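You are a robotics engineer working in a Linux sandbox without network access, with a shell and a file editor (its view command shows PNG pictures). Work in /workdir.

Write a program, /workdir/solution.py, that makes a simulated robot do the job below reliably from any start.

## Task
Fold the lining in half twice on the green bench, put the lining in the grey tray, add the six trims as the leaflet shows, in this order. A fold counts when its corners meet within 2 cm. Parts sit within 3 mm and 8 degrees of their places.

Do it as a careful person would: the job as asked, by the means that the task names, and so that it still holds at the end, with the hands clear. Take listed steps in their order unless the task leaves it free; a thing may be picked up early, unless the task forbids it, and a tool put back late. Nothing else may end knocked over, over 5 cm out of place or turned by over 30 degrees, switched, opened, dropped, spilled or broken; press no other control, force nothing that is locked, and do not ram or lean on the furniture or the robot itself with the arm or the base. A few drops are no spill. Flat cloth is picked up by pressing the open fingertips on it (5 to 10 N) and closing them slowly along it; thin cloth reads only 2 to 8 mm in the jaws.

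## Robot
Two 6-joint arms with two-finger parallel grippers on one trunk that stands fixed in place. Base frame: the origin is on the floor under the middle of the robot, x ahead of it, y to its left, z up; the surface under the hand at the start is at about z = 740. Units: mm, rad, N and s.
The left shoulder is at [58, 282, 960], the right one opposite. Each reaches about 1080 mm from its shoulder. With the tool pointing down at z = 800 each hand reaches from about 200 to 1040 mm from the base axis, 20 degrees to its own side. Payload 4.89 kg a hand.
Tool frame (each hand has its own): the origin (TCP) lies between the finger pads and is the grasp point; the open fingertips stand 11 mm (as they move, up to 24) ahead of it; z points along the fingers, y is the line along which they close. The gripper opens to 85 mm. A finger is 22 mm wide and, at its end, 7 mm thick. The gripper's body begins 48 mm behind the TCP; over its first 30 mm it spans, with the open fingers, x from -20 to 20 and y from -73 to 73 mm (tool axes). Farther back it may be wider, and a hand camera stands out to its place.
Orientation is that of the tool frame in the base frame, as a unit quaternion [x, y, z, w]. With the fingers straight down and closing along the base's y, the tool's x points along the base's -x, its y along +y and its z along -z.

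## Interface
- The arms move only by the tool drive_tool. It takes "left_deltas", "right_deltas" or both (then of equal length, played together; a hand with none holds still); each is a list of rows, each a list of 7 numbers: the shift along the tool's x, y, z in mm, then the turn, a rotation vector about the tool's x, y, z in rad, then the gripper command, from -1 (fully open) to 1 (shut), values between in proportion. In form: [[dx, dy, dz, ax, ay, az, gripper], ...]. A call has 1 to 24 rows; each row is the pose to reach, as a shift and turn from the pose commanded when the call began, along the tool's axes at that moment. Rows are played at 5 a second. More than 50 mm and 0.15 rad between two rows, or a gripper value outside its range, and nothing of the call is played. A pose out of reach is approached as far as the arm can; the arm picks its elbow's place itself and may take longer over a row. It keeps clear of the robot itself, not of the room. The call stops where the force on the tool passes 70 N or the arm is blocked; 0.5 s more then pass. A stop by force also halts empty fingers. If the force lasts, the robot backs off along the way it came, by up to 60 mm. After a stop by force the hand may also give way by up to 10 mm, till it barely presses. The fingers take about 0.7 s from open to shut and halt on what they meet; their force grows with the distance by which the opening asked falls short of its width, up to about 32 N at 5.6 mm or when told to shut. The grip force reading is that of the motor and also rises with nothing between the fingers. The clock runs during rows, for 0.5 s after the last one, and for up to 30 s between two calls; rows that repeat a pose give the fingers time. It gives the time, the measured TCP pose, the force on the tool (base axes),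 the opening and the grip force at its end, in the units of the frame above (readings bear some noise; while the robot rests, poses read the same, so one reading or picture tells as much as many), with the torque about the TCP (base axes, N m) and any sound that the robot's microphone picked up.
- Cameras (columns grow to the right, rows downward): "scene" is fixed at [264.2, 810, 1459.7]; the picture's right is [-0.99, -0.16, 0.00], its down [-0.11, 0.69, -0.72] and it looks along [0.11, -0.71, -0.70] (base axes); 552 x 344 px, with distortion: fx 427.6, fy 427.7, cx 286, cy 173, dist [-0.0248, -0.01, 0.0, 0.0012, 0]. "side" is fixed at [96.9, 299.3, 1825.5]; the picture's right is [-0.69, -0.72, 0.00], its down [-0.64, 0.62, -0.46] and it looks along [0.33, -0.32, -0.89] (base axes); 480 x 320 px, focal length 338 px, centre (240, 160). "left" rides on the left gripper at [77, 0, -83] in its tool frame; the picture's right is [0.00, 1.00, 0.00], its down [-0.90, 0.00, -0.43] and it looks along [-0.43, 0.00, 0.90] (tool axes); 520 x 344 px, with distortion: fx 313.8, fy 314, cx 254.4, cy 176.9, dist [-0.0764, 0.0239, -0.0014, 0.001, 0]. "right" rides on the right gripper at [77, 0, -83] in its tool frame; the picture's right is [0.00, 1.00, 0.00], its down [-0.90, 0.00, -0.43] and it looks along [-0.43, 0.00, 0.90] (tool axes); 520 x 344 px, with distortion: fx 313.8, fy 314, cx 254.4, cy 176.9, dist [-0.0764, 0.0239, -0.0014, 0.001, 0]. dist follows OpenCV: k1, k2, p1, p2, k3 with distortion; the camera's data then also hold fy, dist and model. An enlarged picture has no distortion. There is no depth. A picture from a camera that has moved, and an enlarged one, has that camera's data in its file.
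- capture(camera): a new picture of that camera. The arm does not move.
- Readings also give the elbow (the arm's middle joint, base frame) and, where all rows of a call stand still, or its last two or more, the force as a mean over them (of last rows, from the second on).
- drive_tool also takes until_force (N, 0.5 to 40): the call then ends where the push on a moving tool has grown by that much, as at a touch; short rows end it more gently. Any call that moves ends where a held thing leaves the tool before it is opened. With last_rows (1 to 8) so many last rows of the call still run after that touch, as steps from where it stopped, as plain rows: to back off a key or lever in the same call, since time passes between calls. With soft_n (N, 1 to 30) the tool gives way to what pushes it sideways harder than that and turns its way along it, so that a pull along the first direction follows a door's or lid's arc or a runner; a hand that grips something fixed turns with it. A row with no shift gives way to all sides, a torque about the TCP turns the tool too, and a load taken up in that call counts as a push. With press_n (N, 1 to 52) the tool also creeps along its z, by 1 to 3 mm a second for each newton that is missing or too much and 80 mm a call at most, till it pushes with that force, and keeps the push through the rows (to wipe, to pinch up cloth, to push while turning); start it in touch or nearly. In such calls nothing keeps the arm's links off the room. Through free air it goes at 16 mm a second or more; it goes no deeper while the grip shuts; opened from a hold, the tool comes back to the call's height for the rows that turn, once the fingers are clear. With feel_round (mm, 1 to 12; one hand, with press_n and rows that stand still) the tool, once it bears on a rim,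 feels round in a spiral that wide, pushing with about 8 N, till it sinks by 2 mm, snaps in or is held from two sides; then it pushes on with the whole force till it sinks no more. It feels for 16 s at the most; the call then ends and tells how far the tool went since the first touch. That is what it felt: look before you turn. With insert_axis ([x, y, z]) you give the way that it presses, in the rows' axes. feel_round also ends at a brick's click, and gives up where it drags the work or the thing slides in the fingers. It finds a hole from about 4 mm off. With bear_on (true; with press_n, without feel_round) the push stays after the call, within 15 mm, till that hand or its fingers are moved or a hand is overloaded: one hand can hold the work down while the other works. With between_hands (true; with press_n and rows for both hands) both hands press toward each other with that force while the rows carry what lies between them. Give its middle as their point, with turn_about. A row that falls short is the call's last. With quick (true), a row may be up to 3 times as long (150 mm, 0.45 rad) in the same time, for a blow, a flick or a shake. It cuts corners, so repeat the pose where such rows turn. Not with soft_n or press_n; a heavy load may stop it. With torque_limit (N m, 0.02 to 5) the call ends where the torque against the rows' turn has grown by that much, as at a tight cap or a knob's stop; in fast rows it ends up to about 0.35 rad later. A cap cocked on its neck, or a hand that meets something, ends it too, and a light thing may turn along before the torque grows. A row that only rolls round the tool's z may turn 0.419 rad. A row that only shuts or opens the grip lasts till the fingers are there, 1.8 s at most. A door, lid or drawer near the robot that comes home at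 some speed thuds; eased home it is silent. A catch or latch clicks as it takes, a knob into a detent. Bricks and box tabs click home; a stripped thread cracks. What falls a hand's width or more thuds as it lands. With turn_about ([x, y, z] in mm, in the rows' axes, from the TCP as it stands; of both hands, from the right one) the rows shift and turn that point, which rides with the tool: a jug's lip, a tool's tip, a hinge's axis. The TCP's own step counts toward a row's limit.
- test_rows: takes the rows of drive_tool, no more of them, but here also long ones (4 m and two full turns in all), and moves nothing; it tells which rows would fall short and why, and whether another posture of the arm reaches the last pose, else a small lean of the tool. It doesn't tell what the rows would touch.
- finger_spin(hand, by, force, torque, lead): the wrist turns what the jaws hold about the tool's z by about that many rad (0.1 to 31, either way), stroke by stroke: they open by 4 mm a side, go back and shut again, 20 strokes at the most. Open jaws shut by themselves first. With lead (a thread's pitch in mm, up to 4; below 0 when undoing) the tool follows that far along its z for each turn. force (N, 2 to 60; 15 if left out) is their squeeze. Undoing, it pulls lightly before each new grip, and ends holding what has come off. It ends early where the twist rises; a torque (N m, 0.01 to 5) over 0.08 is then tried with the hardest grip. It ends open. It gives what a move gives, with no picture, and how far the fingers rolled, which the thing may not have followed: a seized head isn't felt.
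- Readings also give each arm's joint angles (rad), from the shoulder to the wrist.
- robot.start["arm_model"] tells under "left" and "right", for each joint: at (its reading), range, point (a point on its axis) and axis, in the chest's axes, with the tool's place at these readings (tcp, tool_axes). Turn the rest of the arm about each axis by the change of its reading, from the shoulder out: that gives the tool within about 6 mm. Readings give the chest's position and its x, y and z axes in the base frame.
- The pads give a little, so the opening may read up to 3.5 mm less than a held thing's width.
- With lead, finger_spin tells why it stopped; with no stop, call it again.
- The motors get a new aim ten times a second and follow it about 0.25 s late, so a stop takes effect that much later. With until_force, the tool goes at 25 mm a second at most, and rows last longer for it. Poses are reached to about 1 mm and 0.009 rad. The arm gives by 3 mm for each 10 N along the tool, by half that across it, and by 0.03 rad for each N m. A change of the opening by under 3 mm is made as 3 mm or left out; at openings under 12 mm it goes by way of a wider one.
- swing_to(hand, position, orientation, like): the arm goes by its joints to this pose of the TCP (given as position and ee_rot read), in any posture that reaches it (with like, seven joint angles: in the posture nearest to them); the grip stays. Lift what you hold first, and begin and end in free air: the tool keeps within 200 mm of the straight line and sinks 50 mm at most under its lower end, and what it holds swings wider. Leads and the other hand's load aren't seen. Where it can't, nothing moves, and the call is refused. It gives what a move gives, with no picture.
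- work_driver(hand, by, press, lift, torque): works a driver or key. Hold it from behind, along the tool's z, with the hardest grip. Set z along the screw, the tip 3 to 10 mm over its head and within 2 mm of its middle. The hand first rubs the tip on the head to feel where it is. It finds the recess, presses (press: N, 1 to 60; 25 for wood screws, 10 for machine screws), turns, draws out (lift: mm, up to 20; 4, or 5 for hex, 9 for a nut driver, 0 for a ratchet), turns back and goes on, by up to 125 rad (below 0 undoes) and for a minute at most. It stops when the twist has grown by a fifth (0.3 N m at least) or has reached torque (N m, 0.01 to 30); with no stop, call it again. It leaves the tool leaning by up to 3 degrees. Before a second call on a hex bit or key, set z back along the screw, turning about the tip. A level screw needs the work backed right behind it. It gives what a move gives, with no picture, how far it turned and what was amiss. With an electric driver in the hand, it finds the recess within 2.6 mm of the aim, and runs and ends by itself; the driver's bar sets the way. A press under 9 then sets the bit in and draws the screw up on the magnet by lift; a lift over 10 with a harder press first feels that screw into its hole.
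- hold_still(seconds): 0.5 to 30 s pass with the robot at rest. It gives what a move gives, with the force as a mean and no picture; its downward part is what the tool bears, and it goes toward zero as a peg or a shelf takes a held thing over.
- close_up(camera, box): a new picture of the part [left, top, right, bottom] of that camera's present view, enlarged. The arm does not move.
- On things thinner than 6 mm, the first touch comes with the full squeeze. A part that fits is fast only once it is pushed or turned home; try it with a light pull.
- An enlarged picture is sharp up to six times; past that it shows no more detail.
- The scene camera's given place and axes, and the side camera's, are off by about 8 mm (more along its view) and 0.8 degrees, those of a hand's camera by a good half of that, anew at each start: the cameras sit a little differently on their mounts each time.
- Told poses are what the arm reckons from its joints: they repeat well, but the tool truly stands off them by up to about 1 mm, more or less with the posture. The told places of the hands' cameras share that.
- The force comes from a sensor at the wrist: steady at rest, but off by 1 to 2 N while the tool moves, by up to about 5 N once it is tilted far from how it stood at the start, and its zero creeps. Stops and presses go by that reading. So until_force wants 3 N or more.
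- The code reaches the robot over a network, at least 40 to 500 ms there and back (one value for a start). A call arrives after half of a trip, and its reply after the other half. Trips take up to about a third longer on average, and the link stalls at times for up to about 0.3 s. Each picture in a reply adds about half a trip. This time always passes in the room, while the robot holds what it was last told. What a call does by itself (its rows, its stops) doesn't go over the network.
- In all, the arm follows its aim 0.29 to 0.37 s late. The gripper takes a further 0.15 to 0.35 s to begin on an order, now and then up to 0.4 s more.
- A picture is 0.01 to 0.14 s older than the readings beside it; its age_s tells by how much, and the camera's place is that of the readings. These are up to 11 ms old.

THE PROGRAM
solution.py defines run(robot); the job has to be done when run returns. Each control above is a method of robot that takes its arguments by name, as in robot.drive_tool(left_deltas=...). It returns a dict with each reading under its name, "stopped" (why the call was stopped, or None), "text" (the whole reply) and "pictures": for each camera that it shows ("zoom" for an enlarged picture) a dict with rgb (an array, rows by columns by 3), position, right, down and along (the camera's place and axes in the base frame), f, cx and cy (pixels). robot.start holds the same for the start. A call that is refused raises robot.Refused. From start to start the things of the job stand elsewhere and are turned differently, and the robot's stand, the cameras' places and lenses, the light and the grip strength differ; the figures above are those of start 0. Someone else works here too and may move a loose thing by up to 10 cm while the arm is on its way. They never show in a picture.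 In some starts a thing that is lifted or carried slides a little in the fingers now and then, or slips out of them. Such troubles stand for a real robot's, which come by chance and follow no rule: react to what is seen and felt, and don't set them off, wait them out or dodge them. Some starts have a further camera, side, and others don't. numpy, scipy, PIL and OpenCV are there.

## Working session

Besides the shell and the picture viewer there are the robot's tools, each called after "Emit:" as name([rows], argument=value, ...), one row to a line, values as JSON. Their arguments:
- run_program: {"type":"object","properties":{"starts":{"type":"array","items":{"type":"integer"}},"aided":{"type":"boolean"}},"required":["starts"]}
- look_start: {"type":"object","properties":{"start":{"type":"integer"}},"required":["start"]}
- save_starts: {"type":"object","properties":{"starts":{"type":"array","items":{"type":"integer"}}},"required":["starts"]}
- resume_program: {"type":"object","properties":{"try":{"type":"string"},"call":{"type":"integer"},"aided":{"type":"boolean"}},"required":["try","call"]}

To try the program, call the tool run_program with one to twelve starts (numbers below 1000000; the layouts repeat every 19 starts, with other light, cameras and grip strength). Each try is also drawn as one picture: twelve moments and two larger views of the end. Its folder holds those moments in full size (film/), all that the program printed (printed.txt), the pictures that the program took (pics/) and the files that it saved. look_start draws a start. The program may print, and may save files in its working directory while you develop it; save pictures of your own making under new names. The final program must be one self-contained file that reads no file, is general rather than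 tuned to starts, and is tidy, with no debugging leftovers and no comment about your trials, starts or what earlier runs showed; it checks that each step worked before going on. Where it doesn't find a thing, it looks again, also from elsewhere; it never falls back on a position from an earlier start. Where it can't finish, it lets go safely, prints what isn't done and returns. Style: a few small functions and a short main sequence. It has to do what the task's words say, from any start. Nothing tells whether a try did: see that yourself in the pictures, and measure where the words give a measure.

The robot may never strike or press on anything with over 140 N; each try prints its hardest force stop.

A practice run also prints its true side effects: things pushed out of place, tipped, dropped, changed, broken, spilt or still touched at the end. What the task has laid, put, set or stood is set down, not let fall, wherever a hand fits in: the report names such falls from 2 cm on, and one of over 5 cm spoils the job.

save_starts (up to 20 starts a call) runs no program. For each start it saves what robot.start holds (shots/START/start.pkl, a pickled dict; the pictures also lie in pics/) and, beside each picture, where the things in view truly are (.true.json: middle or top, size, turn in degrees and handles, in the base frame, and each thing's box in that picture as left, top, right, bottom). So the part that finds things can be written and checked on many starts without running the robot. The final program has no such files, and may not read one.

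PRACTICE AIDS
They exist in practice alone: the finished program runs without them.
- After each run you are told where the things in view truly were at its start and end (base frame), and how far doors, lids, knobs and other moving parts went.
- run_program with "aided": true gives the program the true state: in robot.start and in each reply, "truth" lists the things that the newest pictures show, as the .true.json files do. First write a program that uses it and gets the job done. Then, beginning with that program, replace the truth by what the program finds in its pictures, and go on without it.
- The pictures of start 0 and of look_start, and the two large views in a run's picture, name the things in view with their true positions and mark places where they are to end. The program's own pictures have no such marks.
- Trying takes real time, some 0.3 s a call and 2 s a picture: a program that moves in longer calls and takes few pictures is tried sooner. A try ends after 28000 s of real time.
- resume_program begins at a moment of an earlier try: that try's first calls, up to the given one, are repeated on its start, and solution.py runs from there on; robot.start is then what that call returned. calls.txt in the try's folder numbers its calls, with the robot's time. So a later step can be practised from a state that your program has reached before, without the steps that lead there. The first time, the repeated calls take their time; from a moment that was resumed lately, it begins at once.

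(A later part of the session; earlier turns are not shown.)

View /workdir/tmp/a.png

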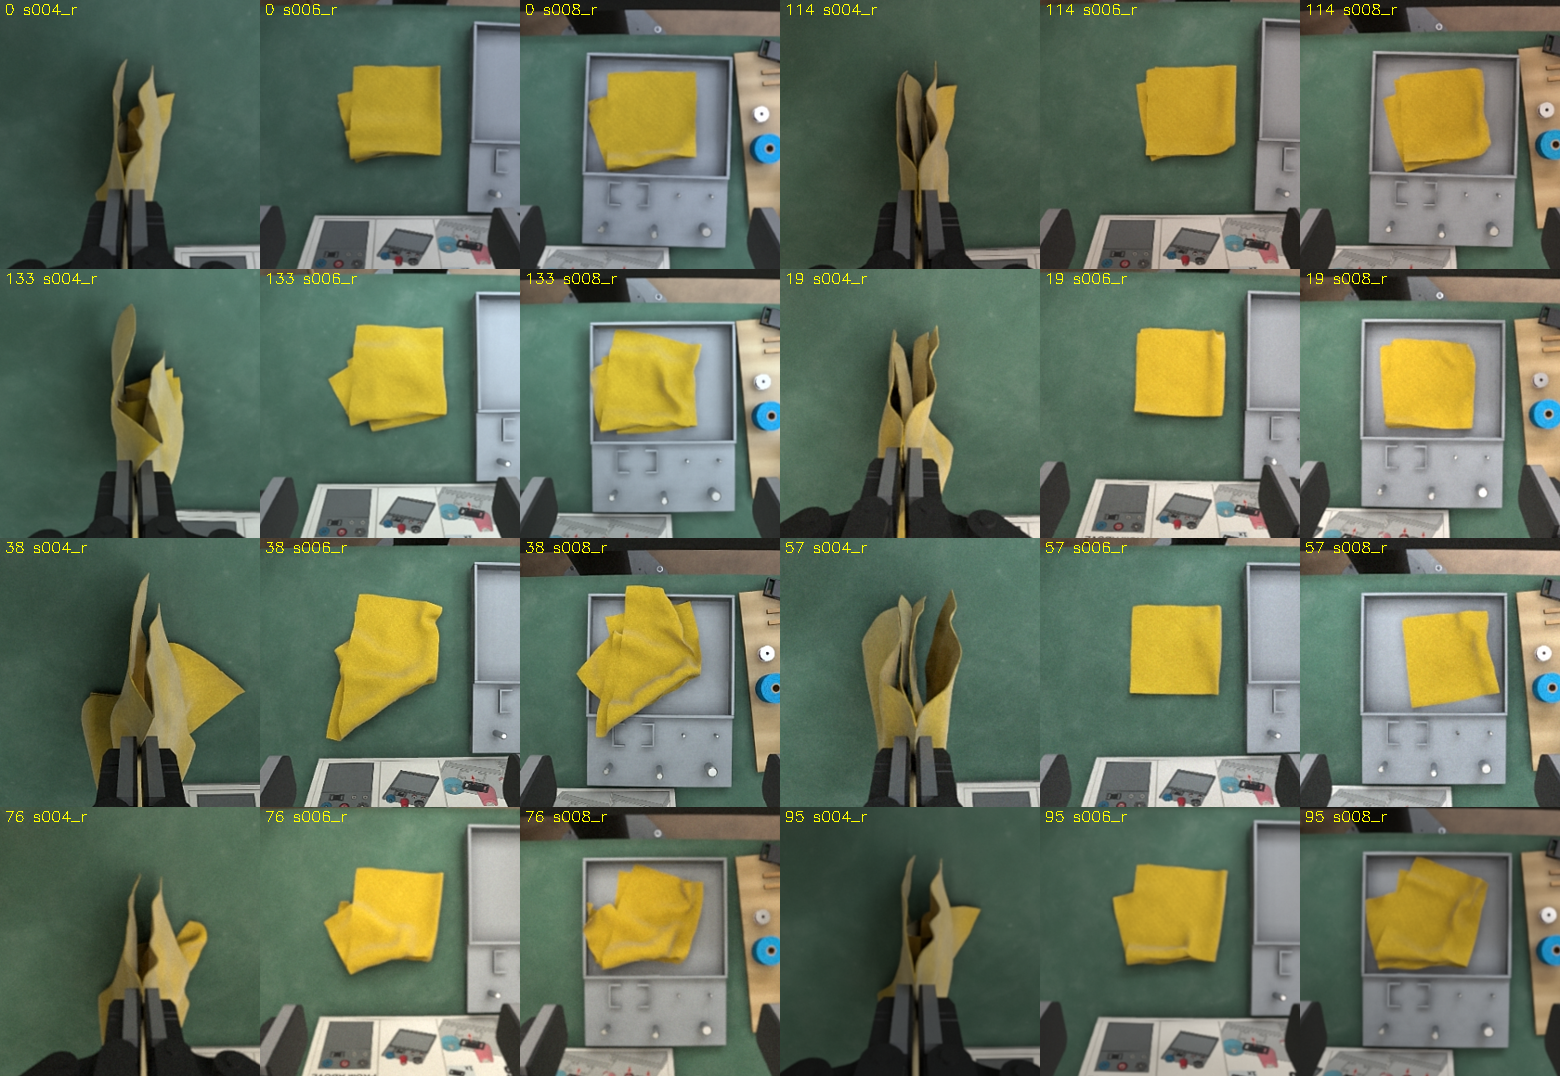

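```bash
cd /workdir; ls dev; cat dev/p1_core.py; cat dev/dbg.py; cat dev/mk
```

```text
base0.py
dbg.py
e1.py
e10.py
e11.py
e2.py
e3.py
e4.py
e5.py
e6.py
e7.py
e8.py
e9.py
mk
p1_core.py
p2_clothsee.py
p3_spread.py
t_cal.py
t_cal2.py
t_corn.py
t_tray0.py
x1.py
"""Spreads the lining, folds it twice, lays it in the tray and adds the six trims.

Lengths are in mm, in the base frame. Everything is found with the two hand cameras.
"""
import cv2
import numpy as np
from scipy import ndimage
from scipy.optimize import least_squares
from scipy.spatial.transform import Rotation

HANDS = ('left', 'right')
SHOULDER = {'left': np.array([60., 420.]), 'right': np.array([60., -420.])}
REACH = 880.            # from a shoulder's axis, with the tool pointing down
BENCH = 740.
TRAVEL = 1080.          # tool height that clears everything on the bench
OPEN = 85.
CAMERA_AT = np.array([77., 0., -83.])
CAMERA_AXIS = np.array([-0.4305, 0., 0.9026])
CAMERA_TILT = 25.5


class Failed(Exception):
    """A step could not be done."""


# ---------------------------------------------------------------- geometry

def unit(v):
    return np.asarray(v, float) / np.linalg.norm(v)


def at(xy, z):
    return np.array([xy[0], xy[1], z], float)


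def heading(v):
    return np.degrees(np.arctan2(v[1], v[0]))


def bearing(degrees):
    return np.array([np.cos(np.radians(degrees)), np.sin(np.radians(degrees))])


def half_turn(degrees, around=0.):
    """The angle, give or take half turns, that lies nearest to `around`."""
    return (degrees - around + 90) % 180 - 90 + around


def tool(yaw=0., lean=0.):
    """Tool axes: fingers down, leaning away from the camera's side by `lean`, turned by `yaw`."""
    return Rotation.from_euler('yz', [180 - lean, yaw], degrees=True).as_matrix()


# ---------------------------------------------------------------- cameras

class View:
    """A picture with its camera; `fix` corrects the camera's place on its mount."""

    def __init__(self, picture, fix=np.zeros(6)):
        told = np.array([picture['right'], picture['down'], picture['along']]).T
        self.picture, self.rgb = picture, picture['rgb']
        self.place = picture['position'] + told @ fix[:3]
        self.axes = told @ Rotation.from_rotvec(fix[3:]).as_matrix()
        self.lens = np.array([[picture['f'], 0, picture['cx']],
                              [0, picture.get('fy', picture['f']), picture['cy']], [0, 0, 1]])
        self.dist = np.array(picture.get('dist', np.zeros(5)), float)

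    def rays(self, pixels):
        flat = cv2.undistortPoints(np.reshape(pixels, (-1, 1, 2)).astype(float), self.lens, self.dist)[:, 0]
        rays = np.c_[flat, np.ones(len(flat))] @ self.axes.T
        return rays / np.linalg.norm(rays, axis=1, keepdims=True)

    def points(self, pixels, z):
        rays = self.rays(pixels)
        return self.place + rays * (z - self.place[2]) / rays[:, 2:]

    def pixels(self, points):
        seen = (np.asarray(points, float) - self.place) @ self.axes
        depth = np.maximum(seen[..., 2], 1.)
        x, y = seen[..., 0] / depth, seen[..., 1] / depth
        k1, k2, p1, p2, k3 = self.dist
        r2 = np.minimum(x * x + y * y, 2.)
        gain = 1 + r2 * (k1 + r2 * (k2 + r2 * k3))
        bent = np.stack([x * gain + 2 * p1 * x * y + p2 * (r2 + 2 * x * x),
                         y * gain + 2 * p2 * x * y + p1 * (r2 + 2 * y * y)], -1)
        return bent * np.diag(self.lens)[:2] + self.lens[:2, 2]

    def plan(self, origin, size, z, cell=1.):
        """The picture laid on the level z: rows run along x and columns along y from `origin`."""
        x, y = np.meshgrid(*(o + np.arange(0, s, cell) for o, s in zip(origin, size)), indexing='ij')
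        uv = self.pixels(np.stack([x, y, np.full_like(x, z)], -1)).astype(np.float32)
        return cv2.remap(self.rgb, uv[..., 0], uv[..., 1], cv2.INTER_CUBIC)


def feature_tracks(pictures):
    """Rows of (track, picture, column, row) for the features that three pictures or more share."""
    beside_fingers = np.full(pictures[0]['rgb'].shape[:2], 255, np.uint8)
    beside_fingers[215:, :165] = beside_fingers[215:, 345:] = 0
    sift = cv2.SIFT_create(contrastThreshold=0.02, enable_precise_upscale=True)
    found = [sift.detectAndCompute(cv2.cvtColor(p['rgb'], cv2.COLOR_RGB2GRAY), beside_fingers) for p in pictures]
    tracks = {}
    for i, (spots, marks) in enumerate(found):
        for j, (other_spots, other_marks) in enumerate(found):
            if i != j and min(len(spots), len(other_spots)) > 2:
                for best, second in cv2.BFMatcher().knnMatch(marks, other_marks, 2):
                    if best.distance < 0.75 * second.distance:
                        track = tracks.setdefault((i, best.queryIdx), [(i, *spots[best.queryIdx].pt)])
                        track.append((j, *other_spots[best.trainIdx].pt))
    return np.array([(n, *sight) for n, track in enumerate(tracks.values()) if len(track) > 2 for sight in track])


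def mount_error(pictures):
    """The shift and turn of a hand camera that make the rays to shared features meet."""
    scale = np.array([5, 5, 5, .01, .01, .01])

    def misses(x, sights):
        track = sights[:, 0].astype(int)
        rays, places = np.zeros((2, len(sights), 3))
        for j in np.unique(sights[:, 1]).astype(int):
            view, mine = View(pictures[j], x * scale), sights[:, 1] == j
            rays[mine], places[mine] = view.rays(sights[mine, 2:]), view.place
        across = np.eye(3) - rays[:, :, None] * rays[:, None]
        a, b = np.zeros((track.max() + 1, 3, 3)) + 1e-9 * np.eye(3), np.zeros((track.max() + 1, 3, 1))
        np.add.at(a, track, across)
        np.add.at(b, track, across @ places[:, :, None])
        towards = np.linalg.solve(a, b)[track, :, 0] - places
        return pictures[0]['f'] * np.cross(rays, towards / np.linalg.norm(towards, axis=1, keepdims=True))

    sights, x = feature_tracks(pictures), np.zeros(6)
    for gate in (12, 3, 1.2):
        if len(sights) < 100:
            return None
        kept = sights[~np.isin(sights[:, 0], sights[np.linalg.norm(misses(x, sights), axis=1) > gate, 0])]
        if len(kept) < 100:
            return None
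        x = least_squares(lambda v: np.r_[misses(v, kept).ravel(), v], x, loss='soft_l1', f_scale=gate / 4).x
    return x * scale


# ---------------------------------------------------------------- motion

class Rig:
    """The robot, moved by poses in the base frame."""

    def __init__(self, robot):
        self.robot, self.state = robot, robot.start
        self.opening = {hand: OPEN for hand in HANDS}
        self.fix = {hand: np.zeros(6) for hand in HANDS}

    def place(self, hand):
        return np.array(self.state[hand + '_position'], float)

    def axes(self, hand):
        return Rotation.from_quat(self.state[hand + '_ee_rot']).as_matrix()

    def gap(self, hand):
        return self.state[hand + '_finger_gap']

    def force(self, hand):
        return np.array(self.state[hand + '_wrist_force'], float)

    def drive(self, rows, **options):
        """Plays rows of (shift, turn, opening in mm) for each hand; tells why it stopped, if it did."""
        deltas = {hand + '_deltas': [[*map(float, row[:6]), float(np.clip(1 - 2 * row[6] / OPEN, -1, 1))] for row in r]
                  for hand, r in rows.items()}
        self.state = self.robot.drive_tool(**deltas, **options)
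        self.opening.update({hand: r[-1][6] for hand, r in rows.items()})
        return self.state['stopped']

    def follow(self, paths, step=48., **options):
        """Moves each hand through its list of (place, axes), in time with the other."""
        poses = {hand: [(self.place(hand), self.axes(hand))] for hand in paths}
        for goals in zip(*paths.values()):
            legs = {}
            for hand, (place, axes) in zip(paths, goals):
                start, turned = poses[hand][-1]
                turn = np.zeros(3) if axes is None else Rotation.from_matrix(turned.T @ axes).as_rotvec()
                legs[hand] = start, turned, place - start, turn
            count = int(max(max(np.linalg.norm(shift) / step, np.linalg.norm(turn) / 0.14)
                            for _, _, shift, turn in legs.values())) + 1
            for hand, (start, turned, shift, turn) in legs.items():
                poses[hand] += [(start + shift * k, turned @ Rotation.from_rotvec(turn * k).as_matrix())
                                for k in np.arange(1, count + 1) / count]
        for first in range(0, len(poses[hand]) - 1, 24):
            rows = {}
            for hand, track in poses.items():
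                origin, frame = track[first]
                rows[hand] = [[*frame.T @ (place - origin), *Rotation.from_matrix(frame.T @ axes).as_rotvec(),
                               self.opening[hand]] for place, axes in track[first + 1:first + 25]]
            if self.drive(rows, **options):
                break
        return self.state['stopped']

    def go(self, hand, place, axes=None, **options):
        return self.follow({hand: [(place, axes)]}, **options)

    def grip(self, hands, *openings, **options):
        return self.drive({hand: [[0] * 6 + [opening] for opening in openings] for hand in hands}, **options)

    def wait(self, seconds=0.5):
        self.state = self.robot.hold_still(seconds=seconds)

    def look(self, hand, box=None):
        if box is None:
            return View(self.robot.capture(camera=hand)['pictures'][hand], self.fix[hand])
        return View(self.robot.close_up(camera=hand, box=box)['pictures']['zoom'], self.fix[hand])

    def look_at(self, hand, target, distance, yaw=0., slant=0.):
        """A picture of `target` from that far; the camera's axis is `slant` off the vertical."""
        axes = tool(yaw, slant - CAMERA_TILT)
        self.opening[hand] = OPEN
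        self.go(hand, target - axes @ (CAMERA_AXIS * distance + CAMERA_AT), axes)
        self.wait()
        return self.look(hand)


import pickle, time, functools, os
np.set_printoptions(precision=1, suppress=True, linewidth=200)
_log = open('log.txt', 'a'); _t0 = time.time(); _n = [0]; _calls = [0]; _rig = [None]
def log(*a): print(*a, file=_log, flush=True)
def truth(name, state=None):
    return [t for t in (state or _last[0]).get('truth') or [] if t['name'] == name]
_last = [{}]
def st(rig, hands=HANDS):
    return ' '.join(f"{h[0]}{rig.place(h)} F{rig.force(h)} g{rig.gap(h)}/{rig.state[h + '_grip_force']}" for h in hands)
class _Robot:
    def __init__(s, r): s._r = r; s.start = _last[0] = r.start; s.Refused = r.Refused
    def __getattr__(s, k):
        def f(**kw):
            _calls[0] += 1
            r = getattr(s._r, k)(**kw)
            if r.get('truth'): _last[0] = r
            if k in ('capture', 'close_up'):
                _n[0] += 1
                cam = kw['camera']
                pickle.dump({'r': r, 'fix': _rig[0].fix.get(cam) if _rig[0] else None, 'hand': cam}, open(f's{_n[0]:03d}_{cam[0]}.pkl', 'wb'))
                cv2.imwrite(f's{_n[0]:03d}_{cam[0]}.png', next(iter(r['pictures'].values()))['rgb'][:, :, ::-1])
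            elif k != 'test_rows':
                extra = [l for l in r['text'].split('\n') if not any(w in l for w in ('_position', '_ee_rot', '_force', '_torque', '_gap', 'joint', 'elbow', 'chest', 'clock', 'mean force', 'stops so far', 'stopped in', 'hardest press'))]
                if r.get('stopped') or extra: log(f"    !call {_calls[0]} {k} {[(a, b) for a, b in kw.items() if 'deltas' not in a]} stopped={str(r.get('stopped'))[:75]} {extra}")
            return r
        return f
_init = Rig.__init__
def _rinit(s, robot):
    _init(s, _Robot(robot)); _rig[0] = s
Rig.__init__ = _rinit
def _short(a):
    if isinstance(a, (Rig, Bench)): return ''
    if isinstance(a, Corner): return f'C{a.place} d{a.doubt:.1f}'
    if isinstance(a, Lining):
        t = truth('lining')
        return f"L area {a.area / 9e4:.2f} c{a.centre} {[_short(c) for c in a.corners()[:4]]}" + (f" TRUE {[[int(x) for x in c] for c in t[0]['own_corners']]} open {t[0]['lies_open']}" if t else '')
    if isinstance(a, dict): return str({k: _short(v) for k, v in a.items()})
    if isinstance(a, (tuple, list)): return '(' + ' '.join(_short(v) for v in a) + ')'
    if isinstance(a, np.ndarray) and a.size > 6: return ''
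    if isinstance(a, float): return f'{a:.1f}'
    if hasattr(a, '__dict__'): return type(a).__name__ + str({k: _short(v) for k, v in a.__dict__.items() if isinstance(v, (float, int, str, np.ndarray)) and np.size(v) < 7})
    return str(a)
def trace(*names, state=()):
    for name in names + tuple(state):
        def wrap(f, name=name):
            def g(*a, **k):
                c = _calls[0]
                try: r = f(*a, **k)
                except Failed as e: log(f'{name} FAILED {e}'); raise
                rig = _rig[0]
                log(f"[{c}-{_calls[0]} s{_n[0]} t{rig.state['clock']:.0f} r{time.time() - _t0:.0f}] {name} {' '.join(_short(x) for x in a)} {_short(k) if k else ''} -> {_short(r) if r is not None else ''}", st(rig) if name in state else '')
                return r
            return g
        if name in globals(): globals()[name] = wrap(globals()[name])
def keep(rig, bench, **more):
    pickle.dump(dict(fix=rig.fix, bench=bench.__dict__, **more), open('keep.pkl', 'wb'))
def restore(rig, run):
    import glob
    k = pickle.load(open(glob.glob(f'/workdir/runs/{run}/keep.pkl')[0], 'rb'))
    rig.fix = k['fix']; b = Bench.__new__(Bench); b.__dict__.update(k['bench'])
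    for h in HANDS: rig.opening[h] = 0. if rig.state[h + '_grip_force'] > 8 else rig.gap(h)
    return b
def variant(table, name):
    import fcntl
    with open(f'/workdir/tmp/count_{name}', 'a+') as f:
        fcntl.flock(f, fcntl.LOCK_EX); f.seek(0); n = len(f.read()); f.write('x')
    v = table[n % len(table)]; log('VARIANT', n, v); return v
def tcorners():
    return np.array(truth('lining')[0]['own_corners'])
def tlog(tag):
    t = truth('lining')[0]; c = tcorners()
    log(tag, [[int(x) for x in p] for p in c], 'sides', [int(np.linalg.norm(c[i] - c[i - 1])) for i in range(4)], 'open', t['lies_open'], 'top', t['top_z'], {k: v for k, v in t.items() if k not in ('name', 'centre', 'corners', 'top_z', 'own_corners', 'lies_open', 'box')})
#!/bin/bash
cd /workdir; f=""; for n in "$@"; do f="$f dev/$n.py"; rm -f tmp/count_$n; done; cat dev/p[0-9]_*.py dev/dbg.py $f > solution.py; python3 -m py_compile solution.py; date
```

```bash
cd /workdir; cat dev/p2_clothsee.py; cat dev/p3_spread.py
```

```text
# ---------------------------------------------------------------- seeing the lining

SIDE = 300.             # of the square lining
MAP_ORIGIN, MAP_SIZE = np.array([100., -950.]), np.array([800., 1400.])


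def hsv(rgb, blur=1.):
    return np.moveaxis(cv2.cvtColor(cv2.GaussianBlur(rgb, (0, 0), blur), cv2.COLOR_RGB2HSV).astype(float), -1, 0)


def largest(mask):
    labels, count = ndimage.label(mask)
    return labels == 1 + np.argmax(np.bincount(labels.ravel())[1:]) if count else mask


def is_lining(rgb):
    hue, saturation, value = hsv(rgb)
    return (hue > 17) & (hue < 36) & (saturation > 140) & (value > 35)


def warmth(rgb):
    return (rgb[..., 0] - rgb[..., 2]) / (rgb[..., 0] + rgb[..., 2] + 5)


def is_bench(rgb):
    hue, saturation, value = hsv(rgb)
    return (hue > 45) & (hue < 100) & (saturation > 35) & (value > 15)


class Lining:
    """The lining's outline and corners, from a picture taken above it."""

    def __init__(self, view, z=BENCH + 2):
        self.view, self.plan = view, view.plan(MAP_ORIGIN, MAP_SIZE, z)
        core = largest(ndimage.binary_opening(is_lining(self.plan), iterations=2))
        self.area, self.whole = 0., False
        if core.sum() < 4000:
            return
        soft = cv2.GaussianBlur(self.plan.astype(np.float32), (0, 0), 1.)
        near = ndimage.distance_transform_edt(~core)
        rim = 0.4 * np.median(soft[core], 0) + 0.6 * np.median(soft[(near > 5) & (near < 12)], 0)
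        self.mask = ndimage.binary_fill_holes(largest((warmth(soft) > warmth(rim)) & (near < 15)))
        outline = max(cv2.findContours(self.mask.astype(np.uint8), cv2.RETR_EXTERNAL, cv2.CHAIN_APPROX_NONE)[0], key=len)
        outline = ndimage.gaussian_filter1d(outline[:, 0, ::-1] + MAP_ORIGIN, 1.5, axis=0, mode='wrap')
        run = np.r_[0, np.cumsum(np.linalg.norm(np.diff(outline, axis=0), axis=1))]
        self.outline = np.stack([np.interp(np.arange(run[-1]), run, c) for c in outline.T], -1)
        self.area = float(self.mask.sum())
        self.centre = np.array(ndimage.center_of_mass(self.mask)) + MAP_ORIGIN
        self.shade = np.log(soft[..., :2].sum(-1) + 1)
        self.whole = np.mean(self.plan[(near > 4) & (near < 8)].max(1) == 0) < 0.002

    def corners(self):
        """The outline's tips, the likeliest true corner first."""
        ahead, behind = (np.roll(self.outline, k, 0) - self.outline for k in (-16, 16))
        angle = np.degrees(np.arctan2(ahead[:, 0] * behind[:, 1] - ahead[:, 1] * behind[:, 0],
                                      np.sum(ahead * behind, 1))) % 360
        tips = np.flatnonzero((angle == ndimage.minimum_filter1d(angle, 31, mode='wrap')) & (angle < 140))
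        return sorted((Corner(self, i) for i in tips), key=lambda corner: corner.doubt)


class Corner:
    """A tip of the outline: its place, its two edges, and how unlike a flat corner it is."""

    def __init__(self, lining, index):
        outline, self.index = lining.outline, index
        arms = [outline[(index + way * np.arange(5, 45)) % len(outline)] for way in (1, -1)]
        self.edges = [unit(arm[15:25].mean(0) - arm[:10].mean(0)) for arm in arms]
        self.place = outline[index]
        self.angle = np.degrees(np.arccos(np.clip(self.edges[0] @ self.edges[1], -1, 1)))
        normals = [np.array([-edge[1], edge[0]]) for edge in self.edges]
        self.bend = max(np.abs((arm - arm[:25].mean(0)) @ n).max() for arm, n in zip(arms, normals))
        self.blunt = max(abs((self.place - arm[:25].mean(0)) @ n) for arm, n in zip(arms, normals))
        u, v = np.meshgrid(np.arange(6, 40, 2.), np.arange(6, 40, 2.))
        inside = self.place + u.reshape(-1, 1) * self.edges[0] + v.reshape(-1, 1) * self.edges[1]
        self.uneven = np.std(ndimage.map_coordinates(lining.shade, (inside - MAP_ORIGIN).T, order=1, mode='nearest'))
        self.doubt = np.linalg.norm([(self.angle - 88) / 15, self.bend / 5, self.blunt / 3, self.uneven / 0.04])


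# ---------------------------------------------------------------- the survey

PARK = {'left': np.array([450., 380., TRAVEL]), 'right': np.array([450., -420., TRAVEL])}
SURVEY = [([480, -60, BENCH], 540, 0, 0), ([630, -40, 800], 450, 0, 10), ([600, 40, 800], 420, 60, 30),
          ([630, -40, 800], 380, 0, 45), ([600, -100, 800], 420, -60, 30), ([520, 80, 780], 430, 0, 25)]


def park(rig, *hands):
    """Straight up, then out of the way."""
    rig.follow({hand: [(at(rig.place(hand), max(rig.place(hand)[2], TRAVEL)), None), (PARK[hand], tool())]
                for hand in hands})


class Bench:
    """Where the bench is bare (or under the lining), and the site on it for folding."""

    def __init__(self, views):
        plans = [view.plan(MAP_ORIGIN, MAP_SIZE, BENCH, 4.) for view in views]
        bare = np.any([ndimage.binary_opening(is_bench(plan) | is_lining(plan)) for plan in plans], 0)
        bare = ndimage.binary_fill_holes(largest(ndimage.binary_closing(bare, iterations=2)))
        self.clearance = 4 * ndimage.distance_transform_edt(bare)
        for depth in range(360, 300, -8):
            fits = np.argwhere(ndimage.minimum_filter(bare, (depth // 4, 100), mode='constant')) * 4 + MAP_ORIGIN
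            fits = fits[(fits[:, 1] > -450) & (fits[:, 1] < 0)]
            if len(fits):
                self.site = fits[fits[:, 1] > fits[:, 1].max() - 10].mean(0)
                return
        raise Failed('there is no room on the bench to spread the lining')

    def room(self, xy):
        return ndimage.map_coordinates(self.clearance, (np.reshape(xy, (-1, 2)) - MAP_ORIGIN).T / 4, order=1)


def survey(rig):
    """Finds how each hand's camera really sits, from its pictures of the leaflet and the tray."""
    park(rig, *HANDS)
    views = []
    for hand in HANDS:
        pictures = []
        for shift in (0, -80, 80):
            pictures += [rig.look_at(hand, np.add(target, [0, shift, 0]), *how).picture for target, *how in SURVEY]
            fix = mount_error(pictures)
            if fix is not None:
                break
        else:
            raise Failed(f'the {hand} camera could not be calibrated')
        rig.fix[hand] = fix
        views += [View(picture, fix) for picture in pictures]
        if hand == 'right':
            views += [rig.look_at(hand, at([x, -500], BENCH), 540) for x in (620, 470)]
        else:
            park(rig, hand)
    return Bench(views)


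# ---------------------------------------------------------------- handling cloth

PINCH = 55.             # opening of the fingers as they are pressed on the cloth
SHUT_ON_BENCH = BENCH + 25


def lean_out(hand, place, yaw):
    """Tool axes that keep the wrist off the robot where the place is near the hand's shoulder."""
    out = np.asarray(place[:2]) - SHOULDER[hand]
    short = np.interp(place[2], [850, 1090], [295, 180]) - np.linalg.norm(out)
    tilt = np.arcsin(np.clip(short / 242, 0, 0.6))
    return Rotation.from_rotvec(tilt * unit([-out[1], out[0], 0])).as_matrix() @ tool(yaw)


def reaches(hand, xy):
    return 285 < np.linalg.norm(xy - SHOULDER[hand]) < REACH


def find_lining(rig, guess):
    """Looks from above until the whole lining is in the middle of the picture."""
    for hand in HANDS:
        if rig.place(hand)[2] < TRAVEL - 5:
            rig.go(hand, at(rig.place(hand), TRAVEL))
    if rig.place('left')[1] < 250:
        park(rig, 'left')
    elsewhere = [np.array(xy, float) for xy in ([450, -450], [450, -100], [600, -600], [450, 150])]
    for _ in range(8):
        lining = Lining(rig.look_at('right', at(guess + [70, 0], BENCH), 520))
        if lining.area and lining.whole and np.linalg.norm(lining.centre - guess) < 60:
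            return lining
        if not lining.area and not elsewhere:
            break
        guess = lining.centre if lining.area else elsewhere.pop(0)
    raise Failed('the lining was not found')


def pinch(rig, grasps, opening=PINCH):
    """Presses the open fingertips on the cloth and closes them; grasps are (xy, axes) by hand."""
    rig.opening.update({hand: opening for hand in grasps})
    rig.follow({hand: [(at(xy, 900), axes), (at(xy, BENCH + 28), axes)] for hand, (xy, axes) in grasps.items()})
    rig.grip(grasps, *[opening] * 5, press_n=7)
    rig.grip(grasps, *np.linspace(opening, 0, 10), 0, 0, 0, press_n=7)
    rig.grip(grasps, 0, 0)
    return all(rig.gap(hand) > 0.8 for hand in grasps)


def let_go(rig, hands, opening=50.):
    rig.grip(hands, *np.linspace(5, opening, 6), opening, opening)
    rig.follow({hand: [(rig.place(hand) + [0, 0, 80], None)] for hand in hands}, step=25)


def corner_grasp(corner, towards, inset=-4.):
    """One finger just off the corner, the other on the edge that runs best `towards`."""
    along, other = sorted(corner.edges, key=lambda edge: -edge @ towards)
    inward = unit(other - (other @ along) * along)
    return corner.place + along * (PINCH / 2 + inset) + inward * 13, tool(half_turn(heading(along) - 90))


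def drag(rig, corner, goal, inset):
    """The right hand draws a corner along the bench."""
    xy, axes = corner_grasp(corner, np.array([0., 1.]) * np.sign(sum(corner.edges)[1]), inset)
    if pinch(rig, {'right': (xy, axes)}):
        end = xy + goal - corner.place
        rig.follow({'right': [(at(xy, BENCH + 45), None), (at(end, BENCH + 45), None), (at(end, BENCH + 28), None)]},
                   step=25)
    let_go(rig, ['right'])


def outward_goal(bench, corner):
    """A place to draw a corner to: away from the heap, as far as there is room."""
    away = heading(-sum(corner.edges))
    best, best_worth = corner.place, 0
    for turn in range(-80, 81, 10):
        for length in range(60, 210, 20):
            way = corner.place + np.outer(np.arange(40, length + 1, 20), bearing(away + turn))
            if bench.room(way).min() < 60 or not reaches('right', way[-1]):
                break
            worth = length * np.cos(np.radians(turn) * 0.7)
            if worth > best_worth and bench.room(way[-1])[0] > 85:
                best, best_worth = way[-1], worth
    return best


def neighbours(lining, corners):
    """Pairs (cost, left, right) of corners that seem to be the ends of one edge, the best first."""
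    pairs = []
    for a in corners:
        for b in corners:
            across = a.place - b.place
            run = abs(a.index - b.index)
            run = min(run, len(lining.outline) - run)
            if across[1] > 0 and 215 < np.linalg.norm(across) < SIDE + 35 and run < SIDE + 75:
                cost = a.doubt + b.doubt + abs(np.linalg.norm(across) - SIDE) / 40 + abs(heading(across) - 90) / 60
                pairs.append((cost, a, b))
    return sorted(pairs, key=lambda pair: pair[0])


def lay_out(rig, bench, left, right, inset):
    """Takes two corners, lets the lining hang taut between them and lays it on the site."""
    across = unit(left.place - right.place)
    grasps = {'left': corner_grasp(left, -across, inset), 'right': corner_grasp(right, across, inset)}
    rig.follow({hand: [(at(xy, TRAVEL), axes)] for hand, (xy, axes) in grasps.items()})
    if not pinch(rig, grasps):
        return let_go(rig, HANDS)
    width = min(np.linalg.norm(grasps['left'][0] - grasps['right'][0]), SIDE - 80)
    start, high = bench.site - [SIDE / 2 - 20, 0], BENCH + SIDE + 50
    sides = {'left': np.array([0., 1.]), 'right': np.array([0., -1.])}
    rig.follow({hand: [(at(grasps[hand][0], 900), None), (at(start + [60, 0] + sides[hand] * width / 2, high), tool())]
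                for hand in HANDS}, step=30)
    rig.follow({hand: [(at(start + [60, 0] + sides[hand] * (SIDE / 2 + 10), high), None)] for hand in HANDS},
               step=5, until_force=3)
    width = rig.place('left')[1] - rig.place('right')[1] - 10
    end = bench.site + [SIDE / 2 - 18, 0]
    way = [(start - [20, 0], high), (start, high - 45), (end - [50, 0], BENCH + 60), (end, BENCH + 30)]
    for part in (way[:1], way[1:]):
        rig.wait(1.5)
        rig.follow({hand: [(at(xy + sides[hand] * width / 2, z), None) for xy, z in part] for hand in HANDS}, step=20)
    let_go(rig, HANDS)


def is_flat(lining):
    (_, _), size, _ = cv2.minAreaRect(lining.outline.astype(np.float32))
    return min(size) > 0.96 * SIDE and lining.area > 0.955 * size[0] * size[1] and \
        sum(corner.doubt < 2.5 for corner in lining.corners()) == 4


def spread_lining(rig, bench):
    """Draws out corners and lays the lining down by two of them until it lies flat on the site."""
    guess = np.array([400., -500.])
    for attempt in range(7):
        lining = find_lining(rig, guess)
        guess, inset = lining.centre, (-4., 2., -8.)[attempt % 3]
        if is_flat(lining) and np.linalg.norm(lining.centre - bench.site) < 35:
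            return lining
        corners = [c for c in lining.corners() if bench.room(c.place)[0] > 15]
        pairs = [pair for pair in neighbours(lining, corners) if pair[0] < 7 and reaches('right', pair[2].place)]
        if pairs and reaches('left', pairs[0][1].place) and abs(heading(pairs[0][1].place - pairs[0][2].place) - 90) < 55:
            lay_out(rig, bench, *pairs[0][1:], inset)
            guess = bench.site
        elif pairs and reaches('right', pairs[0][1].place):
            drag(rig, pairs[0][1], bench.site + [80, 110], inset)
            guess = bench.site - [0, 30]
        else:
            corner = next(c for c in corners if reaches('right', c.place))
            drag(rig, corner, outward_goal(bench, corner), inset)
    raise Failed('the lining could not be spread')
```

```bash
cd /workdir; cat dev/x1.py; cat dev/e11.py; cat tmp/lg; cat tmp/multi.py
```

```text
SIDE = 310.
class Grasp0:
    def __init__(s, hand, corner, towards, v, side=13.):
        s.edge, s.close = sorted(corner.edges, key=lambda e: -e @ towards)
        inward = unit(s.edge - (s.edge @ s.close) * s.close)
        s.held = corner.place + s.close * v['D'] + inward * side
        s.xy = s.held - s.close * v['opening'] / 2
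        s.yaw = half_turn(heading(s.close) - 90, -60 if hand == 'left' else 60)
        s.axes = tool(s.yaw)
def pinch0(rig, grasps, opening):
    rig.opening.update({hand: opening for hand in grasps})
    rig.follow({hand: [(at(g.xy, 900), g.axes), (at(g.xy, BENCH + 28), g.axes)] for hand, g in grasps.items()})
    rig.grip(grasps, *[opening] * 5, press_n=7)
    ops = [*np.linspace(opening, 0, 12)[1:], 0, 0, 0]
    lag = [opening] + ops[:-1]
    rig.drive({h: [[*(g.axes.T @ at(g.close, 0)) * (opening - l) / 2, 0, 0, 0, o] for o, l in zip(ops, lag)] for h, g in grasps.items()}, press_n=7)
    rig.grip(grasps, 0, 0)
    return all(rig.gap(hand) > 0.8 for hand in grasps)
def release(rig, hands):
    rig.grip(hands, *np.linspace(8, 80, 5), 80, 80)
    rig.follow({hand: [(rig.place(hand) + [0, 0, 80], None)] for hand in hands}, step=25)
def tip_pose(hand, tip, yaw, trail=0.):
    """fingertips at tip; trail>0: wrist towards -x"""
    for t in np.arange(trail, -40, -1.):
        axes = Rotation.from_euler('y', -t, degrees=True).as_matrix() @ tool(yaw)
        place = tip - axes[:, 2] * 25
        if np.linalg.norm((place - axes[:, 2] * 242)[:2] - SHOULDER[hand]) > np.interp(place[2], [850, 1090], [290, 180]): break
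    return place, axes
def lay2(rig, site, left, right, v):
    across = unit(left.place - right.place)
    G = {'left': Grasp0('left', left, -across, v), 'right': Grasp0('right', right, across, v)}
    rig.follow({hand: [(at(g.xy, TRAVEL), g.axes)] for hand, g in G.items()})
    if not pinch0(rig, G, v['opening']):
        release(rig, HANDS); raise Failed('pinch')
    sides = {'left': np.array([0., 1.]), 'right': np.array([0., -1.])}
    yaw = {h: half_turn(90, G[h].yaw + (heading(-sides[h]) - heading(G[h].edge) + 180) % 360 - 180) for h in HANDS}
    log('yaws', yaw, {h: G[h].yaw for h in HANDS})
    width = min(np.linalg.norm(G['left'].held - G['right'].held), SIDE - 70)
    high = BENCH + SIDE - v['D'] + 25
    x0 = site[0] - 175
    P = lambda h, x, z, w, t=0: tip_pose(h, at([x, site[1]] + sides[h] * w / 2, z), yaw[h], t)
    rig.follow({h: [(at(G[h].held, 900), None), P(h, x0 + 80, high, width)] for h in HANDS}, step=30)
    rig.follow({h: [(P(h, x0 + 80, high, SIDE + 10)[0], None)] for h in HANDS}, step=5, until_force=3)
    width = rig.place('left')[1] - rig.place('right')[1] - 4
    log('width', width, st(rig))
    xe = site[0] + SIDE / 2 - 40
    rig.follow({h: [P(h, x0, high, width)] for h in HANDS}, step=15)
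    rig.wait(1.5)
    rig.follow({h: [P(h, x0 + 10, high - 25, width), P(h, xe - 60, BENCH + 30, width), P(h, xe, BENCH + 10, width)] for h in HANDS}, step=15)
    log('laid', st(rig))
    release(rig, HANDS)
def nearest(lining, xy):
    return min(lining.corners(), key=lambda c: np.linalg.norm(c.place - xy[:2]))

class Grasp:
    def __init__(s, xy, close, lean=(0, 0), yaw0=0., shift=0.):
        s.xy, s.close, s.shift = np.array(xy, float), unit(close), shift
        lean = np.radians(lean)
        s.axes = Rotation.from_rotvec([-lean[1], lean[0], 0]).as_matrix() @ tool(half_turn(heading(close) - 90, yaw0))
        s.low = s.axes[:, 2] * 25 - s.axes[:, 0] * 10 * np.clip(s.axes[2, 0] * 10, -1, 1)
    def pose(s, xy, h): return at(xy, BENCH + h) - s.low, s.axes
def pinch2(rig, grasps, opening, F=7):
    rig.opening.update({hand: opening for hand in grasps})
    rig.follow({hand: [g.pose(g.xy, 130), g.pose(g.xy, 8)] for hand, g in grasps.items()})
    rig.grip(grasps, *[opening] * 6, press_n=F)
    ops = [*np.linspace(opening, 0, int(opening / 4) + 1)[1:], 0, 0, 0]
    lag = [opening] + ops[:-1]
    rig.drive({h: [[*(g.axes.T @ at(g.close, 0)) * g.shift * (opening - l) / 2, 0, 0, 0, o] for o, l in zip(ops, lag)] for h, g in grasps.items()}, press_n=F)
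    rig.grip(grasps, 0, 0)
    return all(rig.gap(hand) > 0.8 for hand in grasps)

def errs(tag):
    c = tcorners(); tlog(tag); log('ERR all', [int(np.linalg.norm(c[i] - c[j])) for i in range(4) for j in range(i)])
def leaned(g, xy, h, way, trail):
    R = Rotation.from_rotvec(np.radians(trail) * np.array([-way[1], way[0], 0])).as_matrix()
    return at(xy, BENCH + h) - R @ g.low, R @ g.axes
def drape(rig, G, ends, way, length, drag=45, h1=12, trail=0., first=0.2, peek=False):
    high = length + 20
    S = {h: ends[h] - way * (length + drag) for h in G}
    rig.follow({h: [g.pose(g.xy, high)] for h, g in G.items()}, step=15)
    rig.follow({h: [g.pose(S[h], high)] for h, g in G.items()}, step=15)
    rig.wait(1.5)
    if peek: rig.look('right'); tlog('HANG')
    rig.follow({h: [leaned(g, S[h] + way * drag * first, high - 25, way, trail * .2), leaned(g, ends[h] - way * 45, 30, way, trail), leaned(g, ends[h], h1 + trail / 5, way, trail)] for h, g in G.items()}, step=15)
    if peek: rig.look('right'); tlog('DOWN')
    release(rig, list(G))
def to_fold1(rig, site, end=95):
    v = dict(D=36, opening=42)
    L = find_lining(rig, np.array([420., -340.]))
    c = tcorners(); a, b = nearest(L, c[2]), nearest(L, c[3]); a.place, b.place = c[2][:2], c[3][:2]
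    lay2(rig, site, a, b, v)
    find_lining(rig, site); tlog('LAID')
    c = tcorners()[:, :2]
    across = unit(c[1] - c[0]); G = {}
    for h, n, f, s in (('left', c[1], c[2], -1), ('right', c[0], c[3], 1)):
        d = unit(f - n); G[h] = Grasp(n + d * 154 + across * s * 13, d, yaw0=60 * s)
    rig.follow({h: [g.pose(g.xy, 300)] for h, g in G.items()})
    if not pinch2(rig, G, 42): release(rig, HANDS); raise Failed('pinch')
    way = np.array([across[1], -across[0]])
    drape(rig, G, {h: G[h].xy + way * end for h in G}, way, 135)
    L = find_lining(rig, site + [30, 0]); errs('FOLD1')
    return L
trace(state=('pinch2',))

TABLE = [dict(mid=m, edge=e, trail=t, sp=sp, first=f) for m, e, t, sp, f in
  [(42, 4, 0, 36, .5), (42, 4, 35, 25, .5), (42, 12, 0, 44, .5), (42, 12, 35, 36, .2), (62, 4, 0, 25, .2), (62, 4, 35, 44, .5), (42, -2, 0, 36, .2), (48, 4, 35, 30, .2)]]
def run(robot):
    v = variant(TABLE, 'e11')
    rig = Rig(robot); park(rig, *HANDS)
    site = np.array([415., -164.])
    to_fold1(rig, site)
    c = tcorners()[:, :2]; l, r = (c[1] + c[2]) / 2, (c[0] + c[3]) / 2
    across = unit(l - r); way = np.array([across[1], -across[0]]); m = (l + r) / 2
    G = {'right': Grasp(m + way * (v['edge'] + 3), across, -way * 12), 'left': Grasp(m + way * 143, across, way * 18)}
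    rig.follow({h: [g.pose(g.xy, 300)] for h, g in G.items()})
    if not pinch2(rig, G, v['mid'], 7): release(rig, G); return
    drape(rig, G, {h: g.xy + across * 150 - way * 30 for h, g in G.items()}, across, 155 - v['mid'] / 2, drag=130, trail=v['trail'], first=v['first'], peek=True)
    L = find_lining(rig, site + [0, 80]); errs('FOLD2')
    off = np.array(truth('lining')[0]['centre'][:2]) - L.centre
    spine = L.outline[np.abs((L.outline - L.centre) @ way) < 15]; spine = spine[(spine - L.centre) @ across > 0].mean(0)
    log('off', off, 'spine', spine)
    opening = v['sp'] + 8
    g = Grasp(spine - across * (v['sp'] - opening / 2), -across, shift=1)
    if not pinch2(rig, {'right': g}, opening, 7): release(rig, ['right']); return
    p = rig.place('right')[:2]
    rig.follow({'right': [g.pose(p + [-5, 15], 30), g.pose([365, 25], 55), g.pose([360, 120], 55), g.pose([360, 190], 40), g.pose([360, 235], 20)]}, step=12)
    rig.look('right'); tlog('DOWN')
    rig.grip(['right'], 10, 25, 40, 55, 70, 70, 70); rig.go('right', rig.place('right') + [0, 0, 100], step=20)
    L = find_lining(rig, np.array([360., 170.])); errs('TRAY')
#!/bin/bash
for d in /workdir/runs/$1*; do echo == ${d##*/}; grep -E "VARIANT|FAILED|!call|$2" $d/log.txt | grep -v until_force | sed -E 's/pinch2.*->/pinch ->/; s/F\[[^]]*\]//g; s/ +/ /g; s/\{\}$//; s/np.float64//g' | cut -c1-${3:-170}; done
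import sys,glob,cv2,numpy as np,os
# multi.py runprefix idx1,idx2,.. [crop l,t,r,b] : one row per run, negative indexes from the end
ds=sorted(glob.glob(f'/workdir/runs/{sys.argv[1]}*')); idx=[int(i) for i in sys.argv[2].split(',')]
crop=[int(i) for i in sys.argv[3].split(',')] if len(sys.argv)>3 else [0,0,520,344]
nc=int(sys.argv[4]) if len(sys.argv)>4 else len(idx)
W=min(1560//nc,520); H=int(W*(crop[3]-crop[1])/(crop[2]-crop[0])); ims=[]
for d in ds:
    fs=sorted(glob.glob(d+'/s[0-9]*.png'))
    for i in idx:
        try:
            f=fs[i-1 if i>0 else i]; im=cv2.resize(cv2.imread(f)[crop[1]:crop[3],crop[0]:crop[2]],(W,H),interpolation=cv2.INTER_CUBIC)
            cv2.putText(im,d.split('start')[-1]+' '+os.path.basename(f)[:-4],(4,14),0,0.5,(0,255,255),1)
        except IndexError: im=np.zeros((H,W,3),np.uint8)
        ims.append(im)
while len(ims)%nc: ims.append(ims[0]*0)
cv2.imwrite('/workdir/tmp/a.png',np.vstack([np.hstack(ims[i:i+nc]) for i in range(0,len(ims),nc)]))
```

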